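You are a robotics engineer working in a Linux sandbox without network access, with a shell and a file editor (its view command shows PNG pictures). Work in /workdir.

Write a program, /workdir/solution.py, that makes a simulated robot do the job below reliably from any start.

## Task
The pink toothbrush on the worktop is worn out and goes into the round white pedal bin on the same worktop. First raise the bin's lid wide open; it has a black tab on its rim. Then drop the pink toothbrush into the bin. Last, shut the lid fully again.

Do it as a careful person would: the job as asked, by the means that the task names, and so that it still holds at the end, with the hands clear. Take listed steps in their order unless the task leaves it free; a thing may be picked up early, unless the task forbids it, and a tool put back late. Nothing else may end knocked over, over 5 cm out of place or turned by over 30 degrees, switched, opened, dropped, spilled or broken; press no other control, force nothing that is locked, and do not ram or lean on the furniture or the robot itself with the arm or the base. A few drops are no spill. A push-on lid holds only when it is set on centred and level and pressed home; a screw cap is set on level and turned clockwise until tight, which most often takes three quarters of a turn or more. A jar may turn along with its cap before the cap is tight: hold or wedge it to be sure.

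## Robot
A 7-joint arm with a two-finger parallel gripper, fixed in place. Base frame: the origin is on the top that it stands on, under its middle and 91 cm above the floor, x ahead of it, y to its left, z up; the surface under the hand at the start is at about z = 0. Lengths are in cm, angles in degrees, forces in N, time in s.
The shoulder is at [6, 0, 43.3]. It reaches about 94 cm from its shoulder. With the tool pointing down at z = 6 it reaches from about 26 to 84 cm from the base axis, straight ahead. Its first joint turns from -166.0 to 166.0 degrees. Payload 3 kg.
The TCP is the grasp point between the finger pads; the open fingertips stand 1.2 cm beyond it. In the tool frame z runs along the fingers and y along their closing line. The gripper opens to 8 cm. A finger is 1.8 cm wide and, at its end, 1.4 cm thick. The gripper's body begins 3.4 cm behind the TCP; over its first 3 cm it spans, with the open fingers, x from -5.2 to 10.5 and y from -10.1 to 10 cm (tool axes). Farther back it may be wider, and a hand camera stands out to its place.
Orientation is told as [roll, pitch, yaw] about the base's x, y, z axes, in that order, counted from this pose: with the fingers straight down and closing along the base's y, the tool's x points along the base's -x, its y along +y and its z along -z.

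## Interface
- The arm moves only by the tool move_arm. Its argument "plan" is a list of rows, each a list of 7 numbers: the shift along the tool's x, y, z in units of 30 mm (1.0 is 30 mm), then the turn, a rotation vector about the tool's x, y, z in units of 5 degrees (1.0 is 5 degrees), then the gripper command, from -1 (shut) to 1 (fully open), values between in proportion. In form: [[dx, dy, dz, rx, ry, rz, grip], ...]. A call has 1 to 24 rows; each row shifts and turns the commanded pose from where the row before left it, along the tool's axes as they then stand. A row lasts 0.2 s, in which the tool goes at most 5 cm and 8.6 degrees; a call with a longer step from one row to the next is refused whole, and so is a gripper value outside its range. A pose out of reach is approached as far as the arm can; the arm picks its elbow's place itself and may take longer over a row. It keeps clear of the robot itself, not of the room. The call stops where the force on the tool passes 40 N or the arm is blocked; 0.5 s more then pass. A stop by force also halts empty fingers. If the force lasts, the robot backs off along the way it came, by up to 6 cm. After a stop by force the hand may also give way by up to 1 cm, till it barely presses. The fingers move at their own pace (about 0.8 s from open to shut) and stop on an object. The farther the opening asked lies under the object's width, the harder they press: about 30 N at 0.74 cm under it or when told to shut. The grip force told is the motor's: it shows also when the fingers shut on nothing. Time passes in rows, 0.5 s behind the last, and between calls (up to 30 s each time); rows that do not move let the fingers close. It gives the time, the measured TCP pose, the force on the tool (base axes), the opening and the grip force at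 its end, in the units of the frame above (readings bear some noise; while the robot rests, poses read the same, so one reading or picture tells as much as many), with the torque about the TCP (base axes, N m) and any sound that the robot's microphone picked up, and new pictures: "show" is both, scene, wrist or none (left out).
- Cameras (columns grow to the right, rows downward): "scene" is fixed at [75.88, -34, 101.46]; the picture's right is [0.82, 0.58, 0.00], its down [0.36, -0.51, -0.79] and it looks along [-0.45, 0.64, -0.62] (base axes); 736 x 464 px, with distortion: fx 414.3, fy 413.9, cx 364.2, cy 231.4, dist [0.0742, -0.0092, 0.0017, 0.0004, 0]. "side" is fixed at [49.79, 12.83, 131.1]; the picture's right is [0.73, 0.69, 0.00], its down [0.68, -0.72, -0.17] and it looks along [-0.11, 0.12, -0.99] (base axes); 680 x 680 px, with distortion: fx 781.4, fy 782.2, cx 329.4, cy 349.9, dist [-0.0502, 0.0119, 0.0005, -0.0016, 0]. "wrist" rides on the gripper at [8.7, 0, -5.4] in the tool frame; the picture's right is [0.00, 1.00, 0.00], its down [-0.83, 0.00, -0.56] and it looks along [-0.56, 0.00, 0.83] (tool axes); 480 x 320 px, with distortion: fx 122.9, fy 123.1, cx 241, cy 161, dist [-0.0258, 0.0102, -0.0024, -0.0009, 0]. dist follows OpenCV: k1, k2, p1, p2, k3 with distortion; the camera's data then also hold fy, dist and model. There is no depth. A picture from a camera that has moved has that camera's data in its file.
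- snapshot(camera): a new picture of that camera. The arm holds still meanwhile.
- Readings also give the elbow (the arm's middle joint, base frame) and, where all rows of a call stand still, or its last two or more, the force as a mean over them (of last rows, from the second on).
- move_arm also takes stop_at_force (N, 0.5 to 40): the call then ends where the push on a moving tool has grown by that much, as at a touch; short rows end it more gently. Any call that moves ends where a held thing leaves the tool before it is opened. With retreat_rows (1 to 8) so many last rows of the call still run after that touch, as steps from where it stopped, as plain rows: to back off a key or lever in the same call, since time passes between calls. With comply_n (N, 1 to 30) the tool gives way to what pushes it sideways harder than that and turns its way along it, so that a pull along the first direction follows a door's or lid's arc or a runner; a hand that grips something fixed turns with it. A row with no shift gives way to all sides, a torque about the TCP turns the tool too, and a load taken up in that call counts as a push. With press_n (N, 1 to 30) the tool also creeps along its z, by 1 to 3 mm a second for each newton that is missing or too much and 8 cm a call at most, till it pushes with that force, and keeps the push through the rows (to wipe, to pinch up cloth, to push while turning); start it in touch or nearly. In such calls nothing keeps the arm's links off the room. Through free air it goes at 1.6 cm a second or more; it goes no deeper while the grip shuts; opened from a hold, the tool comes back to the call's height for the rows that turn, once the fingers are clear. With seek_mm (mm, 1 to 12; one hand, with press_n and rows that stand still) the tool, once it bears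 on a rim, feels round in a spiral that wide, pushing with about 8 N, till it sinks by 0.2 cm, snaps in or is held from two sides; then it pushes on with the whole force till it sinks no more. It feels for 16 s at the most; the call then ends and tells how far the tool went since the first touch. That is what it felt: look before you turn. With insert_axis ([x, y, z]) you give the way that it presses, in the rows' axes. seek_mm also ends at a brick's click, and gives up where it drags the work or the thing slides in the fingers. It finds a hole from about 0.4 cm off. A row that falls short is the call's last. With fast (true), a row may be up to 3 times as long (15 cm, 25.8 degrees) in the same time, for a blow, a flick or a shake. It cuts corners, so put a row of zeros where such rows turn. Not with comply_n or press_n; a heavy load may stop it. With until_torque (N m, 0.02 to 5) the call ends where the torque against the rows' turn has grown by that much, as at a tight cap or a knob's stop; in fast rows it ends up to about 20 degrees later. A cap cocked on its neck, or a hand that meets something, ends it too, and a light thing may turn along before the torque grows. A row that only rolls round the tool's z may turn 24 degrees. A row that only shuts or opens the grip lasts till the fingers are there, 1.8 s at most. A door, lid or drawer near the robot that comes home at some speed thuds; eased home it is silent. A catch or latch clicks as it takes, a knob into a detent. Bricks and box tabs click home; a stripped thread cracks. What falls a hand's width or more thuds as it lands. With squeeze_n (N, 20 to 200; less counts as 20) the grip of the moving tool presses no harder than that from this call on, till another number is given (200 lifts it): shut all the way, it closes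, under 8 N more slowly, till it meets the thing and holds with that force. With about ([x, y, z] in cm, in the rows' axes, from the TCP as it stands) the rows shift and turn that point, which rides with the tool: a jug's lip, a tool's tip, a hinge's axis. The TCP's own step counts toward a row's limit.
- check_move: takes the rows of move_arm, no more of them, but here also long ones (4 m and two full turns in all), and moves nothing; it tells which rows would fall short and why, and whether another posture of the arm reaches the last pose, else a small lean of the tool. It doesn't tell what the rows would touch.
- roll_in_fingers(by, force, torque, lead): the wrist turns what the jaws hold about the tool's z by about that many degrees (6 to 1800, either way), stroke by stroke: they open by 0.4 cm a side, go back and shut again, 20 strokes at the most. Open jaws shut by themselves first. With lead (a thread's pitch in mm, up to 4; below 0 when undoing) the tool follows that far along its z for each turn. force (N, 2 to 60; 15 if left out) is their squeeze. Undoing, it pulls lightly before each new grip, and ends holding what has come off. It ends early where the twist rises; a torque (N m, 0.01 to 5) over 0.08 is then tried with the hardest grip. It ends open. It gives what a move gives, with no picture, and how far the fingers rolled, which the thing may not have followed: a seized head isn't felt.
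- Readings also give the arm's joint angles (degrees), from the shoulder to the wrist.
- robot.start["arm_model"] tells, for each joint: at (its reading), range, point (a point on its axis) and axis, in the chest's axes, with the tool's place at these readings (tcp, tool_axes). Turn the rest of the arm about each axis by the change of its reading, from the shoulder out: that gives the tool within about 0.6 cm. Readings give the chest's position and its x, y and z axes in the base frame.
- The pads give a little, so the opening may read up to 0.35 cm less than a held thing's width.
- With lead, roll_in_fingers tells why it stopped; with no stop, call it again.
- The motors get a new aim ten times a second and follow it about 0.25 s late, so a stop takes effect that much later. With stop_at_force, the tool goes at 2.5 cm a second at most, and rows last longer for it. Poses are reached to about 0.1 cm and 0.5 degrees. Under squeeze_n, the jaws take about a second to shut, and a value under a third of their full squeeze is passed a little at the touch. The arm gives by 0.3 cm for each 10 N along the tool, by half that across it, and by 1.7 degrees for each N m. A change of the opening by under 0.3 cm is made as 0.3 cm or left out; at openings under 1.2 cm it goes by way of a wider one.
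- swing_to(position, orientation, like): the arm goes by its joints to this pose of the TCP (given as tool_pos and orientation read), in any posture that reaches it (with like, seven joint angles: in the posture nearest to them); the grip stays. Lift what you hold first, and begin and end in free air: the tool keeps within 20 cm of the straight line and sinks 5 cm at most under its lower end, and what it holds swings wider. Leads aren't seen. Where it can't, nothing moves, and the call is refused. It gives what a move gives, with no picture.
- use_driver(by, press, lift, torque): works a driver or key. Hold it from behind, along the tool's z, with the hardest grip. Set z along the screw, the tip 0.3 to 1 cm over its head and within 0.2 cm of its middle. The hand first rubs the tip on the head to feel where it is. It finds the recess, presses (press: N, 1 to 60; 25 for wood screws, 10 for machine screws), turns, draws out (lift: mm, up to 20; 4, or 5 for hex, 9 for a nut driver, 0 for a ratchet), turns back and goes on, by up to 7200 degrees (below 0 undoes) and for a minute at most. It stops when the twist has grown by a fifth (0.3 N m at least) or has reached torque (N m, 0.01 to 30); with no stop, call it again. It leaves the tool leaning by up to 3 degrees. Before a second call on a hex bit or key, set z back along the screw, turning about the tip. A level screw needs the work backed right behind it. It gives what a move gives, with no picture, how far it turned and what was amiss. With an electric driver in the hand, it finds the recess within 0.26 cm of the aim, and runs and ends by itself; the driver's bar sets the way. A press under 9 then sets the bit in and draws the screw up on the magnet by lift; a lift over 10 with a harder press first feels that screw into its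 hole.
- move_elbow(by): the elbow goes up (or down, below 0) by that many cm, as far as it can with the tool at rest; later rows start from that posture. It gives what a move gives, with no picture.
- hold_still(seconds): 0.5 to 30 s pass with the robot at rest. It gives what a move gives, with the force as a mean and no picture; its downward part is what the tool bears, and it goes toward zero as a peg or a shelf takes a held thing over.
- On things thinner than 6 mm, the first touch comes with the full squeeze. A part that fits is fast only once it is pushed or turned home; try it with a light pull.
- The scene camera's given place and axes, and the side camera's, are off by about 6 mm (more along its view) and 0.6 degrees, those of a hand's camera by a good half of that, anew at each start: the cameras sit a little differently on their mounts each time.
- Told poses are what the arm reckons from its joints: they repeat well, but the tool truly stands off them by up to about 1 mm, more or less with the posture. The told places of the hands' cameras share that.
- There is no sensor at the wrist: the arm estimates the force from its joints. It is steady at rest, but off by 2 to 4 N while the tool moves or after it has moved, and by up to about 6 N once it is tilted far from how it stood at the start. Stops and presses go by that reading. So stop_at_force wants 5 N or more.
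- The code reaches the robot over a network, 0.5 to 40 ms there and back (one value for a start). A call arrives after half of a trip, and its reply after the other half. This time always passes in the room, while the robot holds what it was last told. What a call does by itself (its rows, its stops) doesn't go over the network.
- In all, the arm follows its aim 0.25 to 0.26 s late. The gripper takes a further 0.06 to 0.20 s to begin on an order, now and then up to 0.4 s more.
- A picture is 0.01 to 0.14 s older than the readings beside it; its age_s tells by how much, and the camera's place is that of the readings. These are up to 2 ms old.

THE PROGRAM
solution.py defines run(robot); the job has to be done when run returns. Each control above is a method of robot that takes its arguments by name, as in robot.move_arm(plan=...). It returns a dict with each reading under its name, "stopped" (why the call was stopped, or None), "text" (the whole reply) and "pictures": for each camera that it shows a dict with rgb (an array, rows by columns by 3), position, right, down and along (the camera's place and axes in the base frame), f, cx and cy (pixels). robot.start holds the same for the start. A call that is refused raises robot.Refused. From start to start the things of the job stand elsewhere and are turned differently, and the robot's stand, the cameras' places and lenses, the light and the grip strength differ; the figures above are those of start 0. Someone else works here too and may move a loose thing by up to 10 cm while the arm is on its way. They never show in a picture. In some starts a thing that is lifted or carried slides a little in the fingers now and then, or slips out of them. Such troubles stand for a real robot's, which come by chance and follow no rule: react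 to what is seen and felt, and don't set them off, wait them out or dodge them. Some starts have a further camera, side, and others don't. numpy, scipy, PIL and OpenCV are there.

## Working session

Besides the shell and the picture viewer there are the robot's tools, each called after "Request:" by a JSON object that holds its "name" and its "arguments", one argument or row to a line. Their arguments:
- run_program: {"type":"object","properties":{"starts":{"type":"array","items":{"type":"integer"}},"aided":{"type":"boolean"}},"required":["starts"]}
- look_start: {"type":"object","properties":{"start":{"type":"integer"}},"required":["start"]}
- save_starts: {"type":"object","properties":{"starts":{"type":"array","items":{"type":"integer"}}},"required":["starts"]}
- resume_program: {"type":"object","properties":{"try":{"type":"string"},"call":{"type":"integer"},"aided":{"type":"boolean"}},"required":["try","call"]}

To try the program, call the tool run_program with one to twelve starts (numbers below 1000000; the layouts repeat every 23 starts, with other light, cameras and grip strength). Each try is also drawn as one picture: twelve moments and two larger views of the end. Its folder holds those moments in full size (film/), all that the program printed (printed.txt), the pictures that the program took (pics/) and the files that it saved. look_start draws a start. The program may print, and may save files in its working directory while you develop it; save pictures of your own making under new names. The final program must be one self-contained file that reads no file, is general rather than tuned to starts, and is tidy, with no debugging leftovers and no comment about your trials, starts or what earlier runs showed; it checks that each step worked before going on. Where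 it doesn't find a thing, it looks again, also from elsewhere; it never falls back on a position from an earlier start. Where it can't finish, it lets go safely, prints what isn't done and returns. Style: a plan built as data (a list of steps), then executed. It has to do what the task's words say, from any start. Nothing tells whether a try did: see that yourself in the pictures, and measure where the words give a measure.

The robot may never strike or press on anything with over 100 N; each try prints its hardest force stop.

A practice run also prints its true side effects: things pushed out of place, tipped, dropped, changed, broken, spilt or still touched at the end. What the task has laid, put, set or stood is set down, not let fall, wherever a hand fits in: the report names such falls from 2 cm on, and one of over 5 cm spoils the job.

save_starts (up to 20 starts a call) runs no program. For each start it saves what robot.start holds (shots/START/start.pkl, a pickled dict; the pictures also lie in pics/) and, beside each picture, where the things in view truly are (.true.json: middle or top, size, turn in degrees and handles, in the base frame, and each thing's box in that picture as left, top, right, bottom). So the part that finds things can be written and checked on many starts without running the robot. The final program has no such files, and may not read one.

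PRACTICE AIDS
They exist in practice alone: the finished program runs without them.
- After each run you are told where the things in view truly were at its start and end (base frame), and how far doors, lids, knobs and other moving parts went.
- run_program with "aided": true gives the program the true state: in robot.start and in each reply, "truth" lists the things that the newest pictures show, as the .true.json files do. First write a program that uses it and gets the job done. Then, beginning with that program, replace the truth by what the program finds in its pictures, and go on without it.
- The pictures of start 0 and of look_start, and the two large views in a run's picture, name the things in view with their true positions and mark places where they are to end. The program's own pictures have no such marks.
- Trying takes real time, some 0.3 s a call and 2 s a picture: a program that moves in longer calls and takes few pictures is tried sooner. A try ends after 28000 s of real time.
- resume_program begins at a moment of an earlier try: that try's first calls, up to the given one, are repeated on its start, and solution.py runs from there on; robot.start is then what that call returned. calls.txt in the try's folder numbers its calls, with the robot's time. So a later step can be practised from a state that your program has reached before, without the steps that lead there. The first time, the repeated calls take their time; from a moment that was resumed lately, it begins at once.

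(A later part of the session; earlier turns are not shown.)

```bash
cd /workdir && ls && cat build.py && wc -l src/*.py && cat src/p7_job.py
```

```text
aid1.py
aid2.py
audit.py
base.py
build.py
calls.py
dbg.py
dev.py
e1.py
e2.py
e3.py
e4.py
e5.py
force_drag.py
force_tight.py
ikfit.py
k.py
kin0.py
lib.py
m2.py
m3.py
m4.py
m5.py
m6.py
m7.py
mkbins.py
mkviews.py
mont.py
no_side.py
ov.py
pics
runs
shots
shotsview.py
show.py
showlog.py
solution.py
src
start0
t_bin.py
t_bin2.py
t_brush.py
t_cam.py
t_cam2.py
t_carry.py
t_close.py
t_close2.py
t_close3.py
t_clut.py
t_dims.py
t_dims2.py
t_fb.py
t_fb2.py
t_fce.py
t_fce_r.py
t_first.py
t_first2.py
t_gap.py
t_hops.py
t_hops2.py
t_hops3.py
t_hops4.py
t_inbin.py
t_l6.py
t_l7.py
t_lid.py
t_moved.py
t_near.py
t_pick.py
t_plan.py
t_rake.py
t_rise.py
t_seq.py
t_seq2.py
t_slip.py
t_st.py
t_stuck.py
t_syn.py
t_syn2.py
t_synv.py
t_tab.py
t_top.py
t_track.py
t_wall.py
tab.py
wt0.py
wt1.py
import sys,glob
def text(extra=()):
    return ''.join(open(f).read() for f in sorted(glob.glob('/workdir/src/p*.py')))+''.join(open(f).read() for f in extra)
if __name__=='__main__':
    open('/workdir/solution.py','w').write(text(sys.argv[1:]))
   53 src/p0_head.py
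  100 src/p1_arm.py
  147 src/p2_world.py
  154 src/p3_plan.py
  215 src/p4_tasks.py
  126 src/p5a_view.py
  122 src/p5b_bin.py
  147 src/p5c_top.py
   77 src/p6_exec.py
  334 src/p7_job.py
 1475 total


# ---------------------------------------------------------------- the job

# Places to look from and to look at: along the worktop from the bin, back from its front edge, and up.
VIEWPOINTS = (((-16, 18, 62), (-12, 25, 0)), ((-20, -2, 45), (-28, 25, 0)),
              ((-22, 40, 62), (-20, 45, 0)), ((8, 12, 62), (0, 30, 0)))
WIDE_OPEN, FULLY_SHUT = 80.0, 2.0
HELD_WIDTHS = (0.7, 1.8)


def alike(brush, other, distance, angle):
    """Whether two toothbrushes lie in much the same place, whichever way their heads point."""
    return (length(brush.grip - other.grip) < distance
            and abs(heading(brush.yaw) @ heading(other.yaw)) > np.cos(np.radians(angle)))


class Job:
    """The robot, and what it has learnt of its surroundings so far."""

    def __init__(self, robot):
        self.robot, self.arm = robot, Arm(robot)
        self.fixed_cameras = [name for name in robot.start["pictures"] if name != "wrist"]
        self.camera_errors = dict.fromkeys(robot.start["pictures"], np.zeros(3))
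        self.survey_readings = [robot.start]
        self.world = None
        self.bin_views = []
        self.sightings = []
        self.dropped_in = False

    def view_of(self, reading, camera):
        error = self.camera_errors[camera]
        return View(reading["pictures"][camera], reading, pose_of(reading)[1] @ error if camera == "wrist" else error)

    def snapshot(self, camera):
        return {**self.arm.reading, **self.robot.snapshot(camera=camera)}

    def look(self, camera="wrist"):
        return self.view_of(self.snapshot(camera), camera)

    def go_to(self, task):
        """Brings the hand to where a task begins; gives the task's motion from there."""
        for _ in range(4):
            way, motion = plan_task(self.world, task, self.arm.joints, self.arm.width)
            if self.arm.travel(way):
                return motion
        raise Trouble("the arm does not take the planned postures")

    def refitted(self, task, motion):
        motion = adjust(self.world, task, self.arm.joints, motion.genes)
        if motion.slack < -self.world.leeway - 0.1:
            raise Trouble("the planned motion no longer fits")
        return motion

    def go_to_look(self, eye, target):
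        self.go_to(looking_task(self.world, target, eye, self.arm.width))

    def go_to_viewpoint(self, number):
        top = self.world.top
        zero = [self.world.bin.centre @ top.axes[0], top.front, 0]
        self.go_to_look(*np.add(zero, VIEWPOINTS[number % len(VIEWPOINTS)]) @ top.axes)

    def track_bin(self):
        """Takes a hand picture and fits the bin to it, with the earlier ones as long as it has not moved."""
        view, known = self.look(), self.world.bin
        if self.bin_views:
            views = self.bin_views[-2:] + [view]
            bin_ = fit_bin(views, known, (0.7, 0.7, 3, 2 if known.lid else 0))
            if likeness([view], bin_) > 0.45:
                self.bin_views, self.world.bin = views, bin_
                return view
        views = [view] + [self.look(camera) for camera in self.fixed_cameras]
        bin_ = moved_bin(views, known)
        if bin_ is None:
            raise Trouble("the bin is not to be seen")
        self.bin_views, self.world.bin = [view], bin_
        return view

    def spot_brush(self, camera="wrist"):
        """Looks for the toothbrush; earlier sightings are kept as long as it lies where it lay."""
        sighting = sight_brush(self.look(camera), self.world)
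        if sighting:
            self.sightings = [old for old in self.sightings if alike(old.brush, sighting.brush, 2.5, 15)] + [sighting]
        return sighting

    def known_brush(self):
        """The toothbrush where it was last seen, and how sure all sightings make the side of its head."""
        brush = self.sightings[-1].brush
        head = sum(seen.head * min(seen.distance / 25, 1) ** 2 * heading(seen.brush.yaw) @ heading(brush.yaw)
                   for seen in self.sightings)
        return brush._replace(yaw=brush.yaw if head >= 0 else brush.yaw + 180), abs(head)


def first_look(job, attempt):
    """Finds the bin and the worktop roughly, before the arm goes anywhere."""
    if attempt:
        position, rotation = pose_of(job.arm.reading)
        job.arm.glide([Stop(position, rotation @ turned([0, 0, (60, -120, -60)[attempt - 1]]), FULL_OPENING, 0)], 3)
        job.survey_readings.append(job.snapshot("wrist"))
    job.camera_errors["wrist"] = hand_camera_error(job.survey_readings)
    views = [job.view_of(reading, camera) for reading in job.survey_readings for camera in reading["pictures"]]
    bin_ = find_bin(views) or find_bin([job.view_of(job.robot.start, "scene")])
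    if bin_ is None:
        raise Trouble("the bin is not to be seen")
    clearness, top = find_worktop(views, bin_)
    if clearness < 20:
        raise Trouble("the worktop's edges are not to be seen")
    job.world = World(replace(top, front=top.front - 3), bin_)


def survey(job, attempt):
    """Measures the bin, the worktop and the things on it from above."""
    job.go_to_viewpoint(attempt)
    job.survey_readings.append(job.snapshot("wrist"))
    job.camera_errors["wrist"] = hand_camera_error(job.survey_readings)
    hand_views = [job.view_of(reading, "wrist") for reading in job.survey_readings]
    bin_ = find_bin(hand_views)
    if bin_ is None:
        raise Trouble("the bin is not to be seen")
    for camera in job.fixed_cameras:
        job.camera_errors[camera] = fixed_camera_error(View(job.robot.start["pictures"][camera], job.robot.start), bin_)
    views = hand_views[::-1] + [job.view_of(job.robot.start, camera) for camera in job.fixed_cameras]
    bin_ = fit_bin(hand_views, with_best_yaw(views, bin_), (0.5, 0.5, 2, 0))
    clearness, top = find_worktop(views, bin_)
    if clearness < 45 or likeness(hand_views, bin_) < 0.5:
        raise Trouble("the bin and the worktop do not show clearly")
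    job.world, job.bin_views = World(top, bin_), hand_views
    job.world.clutter = find_clutter(views, job.world)
    job.sightings = list(filter(None, [sight_brush(views[0], job.world)]))


def raise_lid(job, attempt):
    """Lifts the lid by its tab, and checks that it stays wide open once the hand is off it."""
    arm, final = job.arm, widest_opening(job.world)
    if attempt:
        job.go_to_viewpoint(attempt - 1)
        job.track_bin()
    if job.world.bin.lid < WIDE_OPEN:
        arm.set_opening(0)
        motion = job.go_to(opening_task(job.world.bin, final))
        job.track_bin()
        stops = job.refitted(opening_task(job.world.bin, final), motion).stops
        job.bin_views = []
        with arm.way_out(stops[:-1]):
            arm.glide(stops[:4], 1.0, stop_at_force=15)  # in under the tab
            arm.glide(stops[4:-2], 1.5)  # up along the arc
            arm.glide(stops[-2:-1], 0.6, stop_at_force=20)  # gently, for the lid may meet the wall
        job.world.bin = replace(job.world.bin, lid=final - 1)
        arm.glide(stops[-1:])
        job.track_bin()
    if job.world.bin.lid < WIDE_OPEN:
        raise Trouble("the lid did not stay wide open")


def find_toothbrush(job):
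    """The toothbrush on the worktop, sought from ever other places till its head is plain; or None."""
    seen = False
    for number in range(-1, len(VIEWPOINTS)):
        with suppress(NoRoom):
            if number >= 0:
                job.go_to_viewpoint(number)
            seen = any([job.spot_brush(camera) for camera in (*job.fixed_cameras, "wrist")])
            if seen and job.known_brush()[1] < 0.06:
                grip = job.known_brush()[0].grip
                job.go_to_look(grip + 32 * UP + 6 * grip / length(grip), grip)
                job.spot_brush()
        if seen:
            return job.known_brush()[0]
    return None


def closed_in_on(job, make_task, brush, standoffs):
    """Comes down over the toothbrush, looking at it again at each stand-off; gives the stops to go on with."""
    motion = job.go_to(make_task(job.world, brush))
    with job.arm.way_out(motion.stops[:standoffs[-1] + 1]):
        for standoff in standoffs:
            job.arm.glide([motion.stops[standoff]])
            if not job.spot_brush():
                raise Trouble("the toothbrush is gone from its place")
            before, brush = brush, job.known_brush()[0]
            if not alike(before, brush, 2.5, 12) or heading(before.yaw) @ heading(brush.yaw) < 0:
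                raise Trouble("the toothbrush lies otherwise than it did")
            motion = job.refitted(make_task(job.world, brush), motion)
    return motion.stops


def draw_out(job, brush):
    """Slides the toothbrush out of a place that is too tight to grip it in."""
    arm = job.arm
    arm.set_opening(PICK_OPENING)
    stops = closed_in_on(job, raking_task, brush, (0,))
    job.sightings = []
    try:
        arm.glide(stops[1:2], 1.0, stop_at_force=12)
        arm.glide(stops[2:3], 0.2, stop_at_force=10)
        arm.glide(stops[3:6], 0.5, stop_at_force=25)
    finally:
        raised = stops[1]._replace(position=pose_of(arm.reading)[0] * [1, 1, 0] + stops[1].position * UP)
        arm.glide([raised, backed_off(raised, 6.0)])


def take_to_bin(job, brush):
    """Picks the toothbrush up and lets it go over the bin's mouth; in case of trouble it is put back."""
    arm = job.arm
    arm.set_opening(PICK_OPENING)
    stops = closed_in_on(job, binning_task, brush, (0, 2))
    with arm.way_out(stops[:4]):
        arm.glide([stops[2], backed_off(stops[3], 0.3)], 0.6, stop_at_force=12)
        with suppress(Trouble):  # a touch on the worktop is as good as the last millimetre
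            arm.glide(stops[3:4], 0.07, stop_at_force=8)
        with suppress(Trouble):
            arm.set_opening(0)
        if not HELD_WIDTHS[0] < arm.width < HELD_WIDTHS[1]:
            arm.set_opening(PICK_OPENING)
            raise Trouble("the fingers did not get the toothbrush by its grip")
    job.sightings = []
    try:
        arm.glide(stops[4:7], 1.2)  # up and clear
        arm.glide(stops[7:-1], 1.7)  # over the bin
        planned = job.world.bin
        job.track_bin()
        if length(job.world.bin.centre - planned.centre) > 2 or job.world.bin.lid < WIDE_OPEN - 5:
            raise Trouble("the bin no longer stands open where it stood")
        arm.glide(stops[-1:], 1.0)
    except Trouble:
        if arm.width > HELD_WIDTHS[0] / 3:
            with suppress(Trouble):
                arm.back_through(stops[3:])
            arm.set_opening(PICK_OPENING)
        arm.call("hold_still", seconds=1.5)
        if pose_of(arm.reading)[0][2] < stops[0].position[2]:
            arm.back_through(stops[:4])
        raise
    arm.set_opening(PICK_OPENING)
    job.dropped_in = True
    arm.call("hold_still", seconds=1.0)
    arm.glide(stops[-2:-1], 2.0)


def seen_in_bin(job):
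    bin_ = job.world.bin
    job.go_to_look(bin_.centre + 60 * UP + 4 * bin_.axes[0], bin_.centre + 25 * UP)
    return lies_in_bin(job.track_bin(), job.world.bin)


def bin_toothbrush(job, attempt):
    """Done when the toothbrush shows in the bin, or was let go over it and is nowhere on the worktop."""
    if attempt:
        job.track_bin()
    brush = find_toothbrush(job)
    if brush is None:
        if job.dropped_in or seen_in_bin(job):
            return
        raise Hopeless("the toothbrush is neither on the worktop nor in the bin")
    job.dropped_in = False
    if job.world.bin.lid < WIDE_OPEN - 5:
        raise_lid(job, 0)
    try:
        take_to_bin(job, brush)
    except NoRoom:
        draw_out(job, brush)
        raise Trouble("the toothbrush had to be drawn out of a tight place first") from None
    if not seen_in_bin(job):
        raise Trouble("the toothbrush is not to be seen in the bin")


def shut_lid(job, attempt):
    """Lets the lid down by its tab, and checks that it lies shut."""
    arm = job.arm
    if attempt:
        job.go_to_viewpoint(attempt - 1)
        job.track_bin()
    if job.world.bin.lid > 40:
        motion = job.go_to(closing_task(job.world.bin))
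        job.track_bin()
        stops = job.refitted(closing_task(job.world.bin), motion).stops
        arm.set_opening(stops[0].width)
        job.bin_views = []
        with arm.way_out(stops[:-3]):
            arm.glide(stops[:3], 1.0, stop_at_force=15)  # astride the tab
            arm.glide(stops[3:9], 1.2)  # tip the lid forward
            arm.glide(stops[9:12], 1.5)  # let it down
        job.world.bin = replace(job.world.bin, lid=0.0)
        with suppress(Trouble):  # ease it home; a finger that meets the bin there does no harm
            arm.glide(stops[12:13], 0.5, stop_at_force=15)
            arm.glide(stops[13:14], 0.12, stop_at_force=15)
        arm.glide(stops[14:])
        job.track_bin()
    if job.world.bin.lid > FULLY_SHUT:
        raise Trouble("the lid is not fully shut")


def stand_clear(job, attempt):
    job.go_to_viewpoint(attempt)


# Each step acts, checks its own outcome and raises Trouble if that is not as it should be.
Step = namedtuple("Step", "name action attempts")
PLAN = [
    Step("find the bin and the worktop", first_look, 4),
    Step("survey the worktop", survey, 4),
    Step("raise the lid wide open", raise_lid, 8),
    Step("drop the toothbrush into the bin", bin_toothbrush, 20),
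    Step("shut the lid", shut_lid, 8),
    Step("take the hand clear", stand_clear, 3),
]


def carry_out(job, step):
    for attempt in range(step.attempts):
        try:
            step.action(job, attempt)
            job.world.leeway = USUAL_LEEWAY
            return True
        except Trouble as trouble:
            print(f"{step.name}: {trouble}")
            if isinstance(trouble, Hopeless):
                break
            if isinstance(trouble, NoRoom):
                job.world.leeway = min(job.world.leeway + 0.15, MOST_LEEWAY)
    return False


def run(robot):
    job = Job(robot)
    for number, step in enumerate(PLAN):
        if not carry_out(job, step):
            with suppress(Trouble):
                job.arm.set_opening(max(job.arm.width, PICK_OPENING))
                if job.world:
                    stand_clear(job, 0)
            print("Not done:", "; ".join(left.name for left in PLAN[number:]))
            return
    print("Done: the toothbrush is in the bin and the lid is shut.")
```

```bash
cd /workdir && python build.py && python -c "import ast;ast.parse(open('solution.py').read())" && wc -l solution.py && awk 'length>120' solution.py | wc -l && sed -n 1,460p solution.py
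```

```text
1475 solution.py
0
"""Open a pedal bin by its tab, drop the pink toothbrush into it and shut it again.

The bin, the worktop and the toothbrush are found in the pictures. Every motion is then planned for the whole
arm, clear of what was found. PLAN, at the end of the file, lists the steps of the job.

Lengths are in cm and angles in degrees; places are in the robot's base frame.
"""
from collections import namedtuple
from contextlib import contextmanager, suppress
from dataclasses import astuple, dataclass, replace
from functools import reduce

import cv2
import numpy as np
from scipy import ndimage
from scipy.spatial.transform import Rotation

UP = np.array([0.0, 0.0, 1.0])


class Trouble(Exception):
    """A step did not go as planned."""


class NoRoom(Trouble):
    """No motion was found that does a task and keeps clear of everything."""


class Hopeless(Trouble):
    """Trying again would not help."""


def heading(angle):
    """The level unit vector at this angle from the x axis."""
    angle = np.radians(angle)
    return np.stack([np.cos(angle), np.sin(angle), np.zeros_like(angle)], -1)


def turned(rotation_vector):
    return Rotation.from_rotvec(rotation_vector, degrees=True).as_matrix()


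def length(vectors):
    return np.linalg.norm(vectors, axis=-1)


def excess(value, limit=0.0):
    return np.maximum(value - limit, 0.0)


def solid(*gaps):
    """Signed distance from a solid, given how far a point lies outside each of its bounds."""
    return np.sqrt(sum(excess(gap) ** 2 for gap in gaps)) + np.minimum(reduce(np.maximum, gaps), 0.0)


# ---------------------------------------------------------------- the arm

LINKS = ((0, 33.3, 0), (0, 0, -1), (0, 31.6, 1), (8.25, 0, 1), (-8.25, 38.4, -1), (0, 0, 1), (8.8, 0, 1))
ARM_FOOT = np.array([6.0, 0.0, 10.0])
TOOL_LENGTH = 20.7
JOINT_SIGN = np.array([1, 1, 1, -1, 1, -1, 1])
JOINT_ZERO = np.array([0, 0, 0, 0, 0, 180, 45])
JOINT_LOW = np.array([-164, -99, -164, 6, -164, -33, -209])
JOINT_HIGH = np.array([164, 99, 164, 174, 164, 179, 119])
TOOL_DOWN = np.diag([-1.0, 1.0, -1.0])
FULL_OPENING = 8.0
PAD_X, PAD_Z, PAD_THICKNESS = (-0.72, 0.94), (-0.51, 1.02), 0.87
CAMERA_AT = np.array([8.7, 0.0, -5.4])
CAMERA_AXES = np.array([[0.0, 1.0, 0.0], [-0.83, 0.0, -0.56], [-0.56, 0.0, 0.83]])

# Balls that cover the robot: link number (7 is the tool), centre in its frame, radius.
TRUNK = [(0, 0, -7, 0, 6.3), (0, 0, -2, 0, 6), (0, 0, 0, -12, 6), (0, 0, 0, -18, 6.3),
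         (1, 0, 0, 7, 6.3), (1, 0, -7, 2, 5.5), (1, 0, -12, 0, 6), (1, 0, -17, 0, 6)]
ELBOW = [(2, 0, 0, -8, 6), (2, 4, 2, -3, 5.5), (2, 8.25, 5.8, 0, 6.3), (3, 0, 0, 0, 5.6), (3, 0, 0, 5.8, 6.3),
         (3, -4, 3, 2, 5.5), (3, -8.25, 8.5, 0, 6)]
FOREARM = [(4, 0, 0, -22, 6), (4, 0, 4, -18, 4.5), (4, 0, 7.5, -14, 3.5), (4, 0, 8.5, -10, 3.5), (4, 0, 9, -5.5, 3.7)]
WRIST = [(4, 0, 3, 0, 5), (4, 0, 8, 0, 5.5), (5, 0, 0, 0.9, 5), (5, 4.4, 0, 0, 5), (5, 8.8, 3.8, 0, 5.2),
         (5, 8.8, -1.5, 0, 4.6), (6, 0, 0, 7.5, 4.5), (6, 3.3, 3.3, 8.2, 3), (6, 5, 5, 8.5, 2.6)]
HAND = ([(7, 0, y, -5.5, 2.2) for y in np.linspace(-8, 8, 7)]
        + [(7, 0, y, -8.3, 2.8) for y in np.linspace(-7.6, 7.6, 5)]
        + [(7, 0, -9, -4.6, 1.4), (7, 0, 9, -4.6, 1.4), (7, 0, 6, -11.5, 2), (7, -3.8, 0, -6, 1.8),
           (7, -3.8, 0, -8, 1.8), (7, 6, 0, -8.7, 1.3), (7, 9.6, 0, -6.7, 1.9)])
FINGERS = [(7, 0, side * y, z, radius) for side in (-1, 1)
           for y, z, radius in ((0.7, 0.3, 0.9), (0.9, -1.1, 1.0), (1.3, -2.6, 1.3))]
BALLS = np.array(TRUNK + ELBOW + FOREARM + WRIST + HAND + FINGERS, float)
_, FIRST_ELBOW, FIRST_FOREARM, FIRST_WRIST, FIRST_HAND, FIRST_FINGER = np.cumsum(
    [0] + [len(group) for group in (TRUNK, ELBOW, FOREARM, WRIST, HAND)])
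BALL_WEIGHTS = (np.eye(8)[BALLS[:, 0].astype(int), :, None]
                * np.c_[BALLS[:, 1:4], np.ones(len(BALLS))][:, None]).reshape(len(BALLS), 32)
FINGER_SIDE = np.sign(BALLS[FIRST_FINGER:, 2])


def link_frames(joints):
    """The x, y and z axes and the origin of the seven links and the tool: shape (..., 8, 4, 3)."""
    angles = np.radians(joints * JOINT_SIGN + JOINT_ZERO)[..., None]
    cos, sin = np.cos(angles), np.sin(angles)
    frames = np.empty(joints.shape[:-1] + (8, 4, 3))
    (x, y, z), origin = np.eye(3), ARM_FOOT
    for k, (offset, rise, twist) in enumerate(LINKS):
        if twist:
            y, z = twist * z, -twist * y
        origin = origin + offset * x + rise * z
        x, y = cos[..., k, :] * x + sin[..., k, :] * y, cos[..., k, :] * y - sin[..., k, :] * x
        for row, vector in enumerate((x, y, z, origin)):
            frames[..., k, row, :] = vector
    for row, vector in enumerate(((y - x) / 2 ** 0.5, -(x + y) / 2 ** 0.5, z, origin + TOOL_LENGTH * z)):
        frames[..., 7, row, :] = vector
    return frames


def ball_centres(frames, width):
    centres = BALL_WEIGHTS @ frames.reshape(frames.shape[:-3] + (32, 3))
    centres[..., FIRST_FINGER:, :] += np.multiply.outer(width, FINGER_SIDE / 2)[..., None] * frames[..., 7, 1:2, :]
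    return centres


def tool_pose(frames):
    return frames[..., 7, 3, :], frames[..., 7, :3, :].swapaxes(-1, -2)


def pose_error(frames, position, rotation):
    """What the tool lacks to a pose: the shift in cm, then the turn scaled to a 30 cm lever."""
    shift = position - frames[..., 7, 3, :]
    if rotation is None:
        return shift
    turn = np.cross(frames[..., 7, :3, :], rotation.swapaxes(-1, -2)).sum(-2)
    return np.concatenate([shift, 15 * turn], -1)


def joint_slopes(frames):
    """How the pose error's six terms change with each joint, per radian."""
    axes = frames[..., :7, 2, :] * JOINT_SIGN[:, None]
    levers = frames[..., 7:, 3, :] - frames[..., :7, 3, :]
    return np.concatenate([np.cross(axes, levers), 30 * axes], -1)


def agility(frames):
    """Falls toward zero as the arm nears a posture in which the tool can't go every way."""
    slopes = joint_slopes(frames)
    gram = slopes.swapaxes(-1, -2) @ slopes + 0.01 * np.eye(6)
    return np.trace(np.linalg.inv(gram), axis1=-2, axis2=-1) ** -0.5


def reach(joints, position, rotation=None, gains=(0.6, 1.0, 1.0)):
    """The joints moved to a pose by the least motion, as the robot itself moves them."""
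    for gain in gains:
        frames = link_frames(joints)
        error = pose_error(frames, position, rotation)
        slopes = joint_slopes(frames)[..., :error.shape[-1]]
        gram = slopes.swapaxes(-1, -2) @ slopes + 0.5 * np.eye(error.shape[-1])
        step = (slopes @ np.linalg.solve(gram, error[..., None]))[..., 0]
        joints = joints + gain * np.degrees(step / np.maximum(length(step), 1.0)[..., None])
    return joints


# ---------------------------------------------------------------- the surroundings

BIN_RADIUS, BIN_HEIGHT, HINGE_HEIGHT, LID_RANGE = 12.55, 34.7, 34.9, 94.0
LID_UNDERSIDE, TAB_TOP, TAB_END, TAB_HALF_WIDTH = -0.15, 0.6, 26.9, 3.6
WORKTOP_DEPTH, CORNER_GAP = 62.0, 23.0
PLATE_MIDDLE, PLATE_HALF = np.array([-2.25, 4.0, 8.75]), np.array([17.25, 17.0, 1.25])
MAST_AT, MAST_RADIUS = (-17.0, 17.5), 4.0
BRUSH_HEAD, BRUSH_BUTT, BRUSH_THICKNESS, GRIP_LENGTH = 13.0, 6.0, 0.9, 7.0
# How much of the safety distances a motion may give up: as a rule, and where there is no other way.
USUAL_LEEWAY, MOST_LEEWAY = 0.25, 0.7


def dome(radius):
    """The height of the lid's top over its hinge."""
    return 3.9 - 0.0145 * np.minimum(radius, BIN_RADIUS) ** 2


@dataclass(frozen=True)
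class Bin:
    x: float
    y: float
    yaw: float
    lid: float = 0.0

    @property
    def centre(self):
        return np.array([self.x, self.y, 0.0])

    @property
    def axes(self):
        """Rows: toward the tab, along the hinge, up."""
        return np.array([heading(self.yaw), heading(self.yaw + 90), UP])

    @property
    def hinge(self):
        return self.centre + np.array([-BIN_RADIUS, 0.0, HINGE_HEIGHT]) @ self.axes

    def lid_axes(self, angle):
        """Rows: from the hinge to the tab, along the hinge, out of the lid's top."""
        return turned([0.0, angle, 0.0]) @ self.axes

    def on_lid(self, points, angle):
        return self.hinge + np.asarray(points) @ self.lid_axes(angle)


@dataclass(frozen=True)
class Worktop:
    """The wall stands in the direction `angle`; the worktop ends toward `angle` - 90 * `hand`."""
    angle: float
    hand: int
    front: float
    end: float

    @property
    def axes(self):
        """Rows: toward the free end, toward the wall, up."""
        return np.array([heading(self.angle - 90 * self.hand), heading(self.angle), UP])

    @property
    def wall(self):
        return self.front + WORKTOP_DEPTH

    def inside(self, points):
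        """How far points lie within the worktop's front edge and free end."""
        along, back, _ = np.moveaxis(points @ self.axes.T, -1, 0)
        return np.minimum(back - self.front, self.end - along)

    def holds(self, points):
        """Whether points lie over the part of the worktop that is on this side of the sink."""
        along, back, _ = np.moveaxis(points @ self.axes.T, -1, 0)
        return (self.inside(points) > -4) & (back < self.wall + 1) & (along > -20)


Brush = namedtuple("Brush", "grip yaw")
# Something that stands on the worktop: all within `radius` of a short line, up to its height.
Thing = namedtuple("Thing", "middle yaw half_length radius height")


@dataclass
class World:
    """What is known of the surroundings. The gaps are distances from points to what stands there."""
    top: Worktop
    bin: Bin
    clutter: list = ()
    leeway: float = USUAL_LEEWAY

    def room_gap(self, x, y, z):
        along, back = (x * axis[0] + y * axis[1] for axis in self.top.axes[:2])
        tap = solid(along - 5, self.top.wall - 24 - back, z - 38)
        sink_side = solid(along + 30, z - 30)
        mast = np.hypot(x - MAST_AT[0], y - MAST_AT[1]) - MAST_RADIUS
        return reduce(np.minimum, (self.top.wall - back, self.top.end + CORNER_GAP - along, tap, sink_side, mast))

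    def low_gap(self, x, y, z):
        plate = solid(*(abs(v - middle) - half for v, middle, half in zip((x, y, z), PLATE_MIDDLE, PLATE_HALF)))
        foot = solid(np.hypot(excess(abs(x - 2), 3), y) - 9.5, abs(z - 12) - 12)
        gap, low = np.minimum(plate, foot), z < 32
        for thing in self.clutter:
            ahead, aside = ((x[low] - thing.middle[0]) * axis[0] + (y[low] - thing.middle[1]) * axis[1]
                            for axis in heading([thing.yaw, thing.yaw + 90]))
            outside = np.hypot(excess(abs(ahead), thing.half_length), aside) - thing.radius
            gap[low] = np.minimum(gap[low], solid(outside, z[low] - thing.height))
        return gap

    def bin_gap(self, x, y, z, lid, hollow=False):
        ahead, aside = ((x - self.bin.x) * axis[0] + (y - self.bin.y) * axis[1] for axis in self.bin.axes[:2])
        outside = np.hypot(ahead, aside) - BIN_RADIUS
        body = solid(abs(outside + 0.3) - 0.3 if hollow else outside, z - BIN_HEIGHT)
        pedal = solid(abs(ahead - 15) - 2.8, abs(aside) - 4.7, z - 4)
        cos, sin = np.cos(np.radians(lid)), np.sin(np.radians(lid))
        out = (ahead + BIN_RADIUS) * cos + (z - HINGE_HEIGHT) * sin
        over = (z - HINGE_HEIGHT) * cos - (ahead + BIN_RADIUS) * sin
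        radius = np.hypot(out - BIN_RADIUS, aside)
        disc = solid(radius - BIN_RADIUS, np.maximum(LID_UNDERSIDE - over, over - dome(radius)))
        tab = solid(abs(out - TAB_END + 2) - 2, abs(aside) - TAB_HALF_WIDTH,
                    np.maximum(LID_UNDERSIDE - over, over - TAB_TOP))
        return reduce(np.minimum, (body, pedal, disc, tab))

    def gap(self, points, hollow=False):
        """The distance from points to whatever is nearest, the worktop apart."""
        x, y, z = np.moveaxis(points, -1, 0).copy()
        return reduce(np.minimum, (self.room_gap(x, y, z), self.low_gap(x, y, z),
                                   self.bin_gap(x, y, z, self.bin.lid, hollow)))

    def slack(self, frames, width, lid, touching):
        """By how much each ball keeps the distance that it has to keep: shape (..., balls).

        Where `touching`, the fingers may come up to the bin and the worktop.
        """
        lid, touching = np.asarray(lid)[..., None], np.asarray(touching)[..., None]
        centres = ball_centres(frames, width)
        radii, number = BALLS[FIRST_ELBOW:, 4], np.arange(FIRST_ELBOW, len(BALLS))
        need = np.select([number < FIRST_HAND, number < FIRST_FINGER], [2.0, 0.8], 0.3)
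        x, y, z = np.moveaxis(centres[..., FIRST_ELBOW:, :], -1, 0).copy()
        near = np.minimum(self.bin_gap(x, y, z, lid), z) - radii - need
        near = np.where(touching & (number >= FIRST_FINGER), 4 * (near + 0.8), near)
        gaps = reduce(np.minimum, (near, self.room_gap(x, y, z) - radii - 1.5 * need,
                                   self.low_gap(x, y, z) - radii - 0.6 * need))
        for first, others in ((FIRST_WRIST, slice(FIRST_ELBOW + 1)), (FIRST_HAND, slice(FIRST_FOREARM, FIRST_WRIST))):
            outer, inner = centres[..., first:, :], centres[..., others, :]
            squares = ((outer ** 2).sum(-1)[..., None, :] + (inner ** 2).sum(-1)[..., None]
                       - 2 * inner @ outer.swapaxes(-1, -2))
            apart = (np.sqrt(abs(squares)) - BALLS[others, 4, None]).min(-2) - BALLS[first:, 4] - 1.0
            gaps[..., first - FIRST_ELBOW:] = np.minimum(gaps[..., first - FIRST_ELBOW:], apart)
        return gaps


# ---------------------------------------------------------------- planning

# A pose of the tool on a route, with the fingers' opening and the lid's angle there.
Stop = namedtuple("Stop", "position rotation width lid touching", defaults=(False,))
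# route(position, rotation, settings) gives stops and faults for a first pose and some free settings;
# a search begins with the tool at `anchor`, in one of `rotations`, and with settings between `low` and `high`.
Task = namedtuple("Task", "route anchor low high rotations", defaults=((), (), None))
Motion = namedtuple("Motion", "stops joints genes slack cost")

RANDOM = np.random.default_rng(0)
EASY_POSTURE = np.array([0, 0, 0, 120, 0, 65, -45])


def crowding(slack, comfort):
    return 0.25 * excess(-slack, -comfort) / comfort ** 0.5 + 2.0 * excess(-slack)


def joint_strain(joints):
    return excess(abs(joints - (JOINT_LOW + JOINT_HIGH) / 2), (JOINT_HIGH - JOINT_LOW) / 2 - 12)


def flat(parts):
    return np.concatenate([np.reshape(part, (len(part), -1)) for part in parts], 1)


def improve(faults_of, genes, rounds):
    """Damped least squares on several guesses at once; returns them with the best first."""
    size = genes.shape[1]
    damping = np.full(len(genes), 1e-3)
    faults = faults_of(genes)
    for done in range(1, rounds + 1):
        count = len(genes)
        nudged = faults_of((genes[:, None] + 0.05 * np.eye(size)).reshape(-1, size)).reshape(count, size, -1)
        slopes = (nudged - faults[:, None]) / 0.05
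        dampings = damping[:, None] * np.array([0.2, 1.0, 6.0, 40.0])
        gram = (slopes @ slopes.swapaxes(1, 2))[:, None] + dampings[..., None, None] * np.eye(size)
        tries = genes[:, None] - np.linalg.solve(gram, (slopes @ faults[..., None])[:, None])[..., 0]
        outcomes = faults_of(tries.reshape(-1, size)).reshape(count, 4, -1)
        best = np.arange(count), (outcomes ** 2).sum(-1).argmin(1)
        better = (outcomes[best] ** 2).sum(-1) < (faults ** 2).sum(-1)
        genes = np.where(better[:, None], tries[best], genes)
        faults = np.where(better[:, None], outcomes[best], faults)
        damping = np.where(better, np.maximum(dampings[best], 1e-5), 100 * damping)
        keep = np.argsort((faults ** 2).sum(-1))[:count if done % 4 else (count + 1) // 2]
        genes, faults, damping = genes[keep], faults[keep], damping[keep]
    return genes


def follow(world, joints, stops, faults, comfort):
    """Lets a batch of arms follow their stops; gives the faults, the postures and the least slack."""
    stops = [Stop(*stop[:2], *(np.broadcast_to(v, len(joints)) for v in stop[2:])) for stop in stops]
    path = [joints]
    for stop in stops:
        path.append(reach(path[-1], stop.position, stop.rotation))
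    steps, path = np.diff(np.stack(path, 1), axis=1), np.stack(path[1:], 1)
    route = Stop(*(np.stack(values, 1) for values in zip(*stops)))
    frames = link_frames(path)
    slack = world.slack(frames, *route[2:])
    hard = flat([2 * pose_error(frames, *route[:2]), 0.15 * joint_strain(path),
                 0.4 * excess(5.0, agility(frames)), *faults])
    soft = [0.01 * steps, 0.05 * excess(abs(steps), 22), 0.01 * excess(abs(path[..., 1]), 55),
            crowding(slack, comfort)]
    return flat([hard, *soft]), stops, path, np.minimum(slack.min((1, 2)), 1.0 - abs(hard).max(1))


def as_motion(world, genes, faults, stops, path, slack):
    """The first of a batch as a motion; its slack also covers the free stretches between the stops."""
    stops, path, slack = [Stop(*(v[0] for v in stop)) for stop in stops], path[0], slack[0]
    for before, after, first, last in zip(stops, stops[1:], path, path[1:]):
        if not (before.touching or after.touching):
            between = link_frames(np.linspace(first, last, 6))
            slack = min(slack, world.slack(between, before.width, before.lid, False).min())
    return Motion(stops, path, genes[0], slack, (faults ** 2).sum())


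def try_out(world, task, genes, posture, bound):
    """Follows a task's route; genes are seven joint angles that give its first pose, then its settings.

    A `bound` arm has to get to that pose from `posture`; a free one is only drawn toward it.
    """
    joints, settings = genes[:, :7], genes[:, 7:]
    stops, faults = task.route(*tool_pose(link_frames(joints)), settings)
    beyond = excess(abs(settings - np.add(task.low, task.high) / 2), np.subtract(task.high, task.low) / 2)
    faults, stops, path, slack = follow(world, np.tile(posture, (len(genes), 1)) if bound else joints, stops,
                                        [0.3 * beyond, *faults], 2.5)
    return flat([faults, 0.0025 * (path[:, 0] - posture), 0.002 * (path[:, -1] - EASY_POSTURE)]), stops, path, slack


def adjust(world, task, posture, genes):
    """A plan for a task, fitted anew to the posture that the arm is in."""
    genes = improve(lambda batch: try_out(world, task, batch, posture, True)[0], np.r_[posture, genes[7:]][None], 12)
    return as_motion(world, genes, *try_out(world, task, genes, posture, True))


def search(world, task, posture, effort):
    """Some good ways to do a task, each in a posture of its own, the best first."""
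    def faults_of(batch):
        return try_out(world, task, batch, posture, False)[0]

    count = 800 * effort
    joints = RANDOM.uniform(JOINT_LOW, JOINT_HIGH, (count, 7)) * 0.8 + 0.2 * EASY_POSTURE
    joints[::2, :4] = posture[:4] + RANDOM.normal(0, 25, (count // 2, 4))
    rotations = None if task.rotations is None else RANDOM.choice(task.rotations, count)
    settings = RANDOM.uniform(task.low, task.high, (count, len(task.low)))
    settings += RANDOM.uniform(0, 1, (count, 1)) * (np.add(task.low, task.high) / 2 - settings)
    genes = np.c_[reach(joints, task.anchor, rotations, gains=[1.0] * 10), settings]
    found = []
    for guess in improve(faults_of, genes[np.argsort((faults_of(genes) ** 2).sum(1))[:24 * effort]], 15)[:, None]:
        motion = as_motion(world, guess, *try_out(world, task, guess, posture, False))
        if motion.slack > -world.leeway and all(abs(motion.joints[0] - m.joints[0]).max() > 25 for m in found):
            found.append(motion)
    return found


def plan_transit(world, start, goal, width, effort):
    """A free way to the tool pose of `goal` that also brings the arm as near to that posture as it can."""
    count = int(np.clip(abs(goal - start).max() / 22, 2, 7)) + effort

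    def outcome(vias, count=count):
        ends = np.ones((len(vias), 1, 1))
        knots = np.concatenate([start * ends, vias.reshape(-1, 2, 7), goal * ends], 1)
        guide = np.linspace(knots[:, :-1], knots[:, 1:], count + 1, axis=2)[:, :, 1:].reshape(len(vias), -1, 7)
        positions, rotations = tool_pose(link_frames(guide.swapaxes(0, 1)))
        stops = [Stop(*pose, width, world.bin.lid) for pose in zip(positions, rotations)]
        faults, stops, path, slack = follow(world, knots[:, 0], stops, [], 4.5)
        return flat([faults, 0.07 * (path[:, -1] - goal), 0.002 * np.diff(knots, axis=1)]), stops, path, slack

    def faults_of(vias):
        return outcome(vias)[0]

    straight = np.linspace(start, goal, 4)[1:3].reshape(1, 14)
    vias = np.r_[straight, straight + RANDOM.normal(0, 18 * effort, (120 * effort, 14))]
    vias = improve(faults_of, vias[np.argsort((faults_of(vias) ** 2).sum(1))[:4 * effort]], 12)[:1]
    return as_motion(world, vias, *outcome(vias, 3 * count))


def plan_task(world, task, posture, width):
    """The way from this posture to where a task begins, and the task's own motion from there."""
    stuck = min(world.slack(link_frames(posture), width, world.bin.lid, False).min(), 0.0)
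    ideals = ((effort, ideal) for effort in (1, 2, 3) for ideal in search(world, task, posture, effort)[:3])
    plans = []
    for effort, ideal in ideals:
        way = plan_transit(world, posture, ideal.joints[0], width, effort)
        motion = adjust(world, task, way.joints[-1], ideal.genes)
        slack = min(way.slack - stuck, motion.slack)
        if slack > -world.leeway:
            plans.append((motion.cost + 2 * excess(0.5, slack), way, motion))
        if slack > 0.3 and motion.cost < ideal.cost + 0.3:
            break
    if not plans:
        raise NoRoom("there is no room for the hand")
    return min(plans, key=lambda plan: plan[0])[1:]


# ---------------------------------------------------------------- what the hand has to do

PICK_OPENING = 3.6
```

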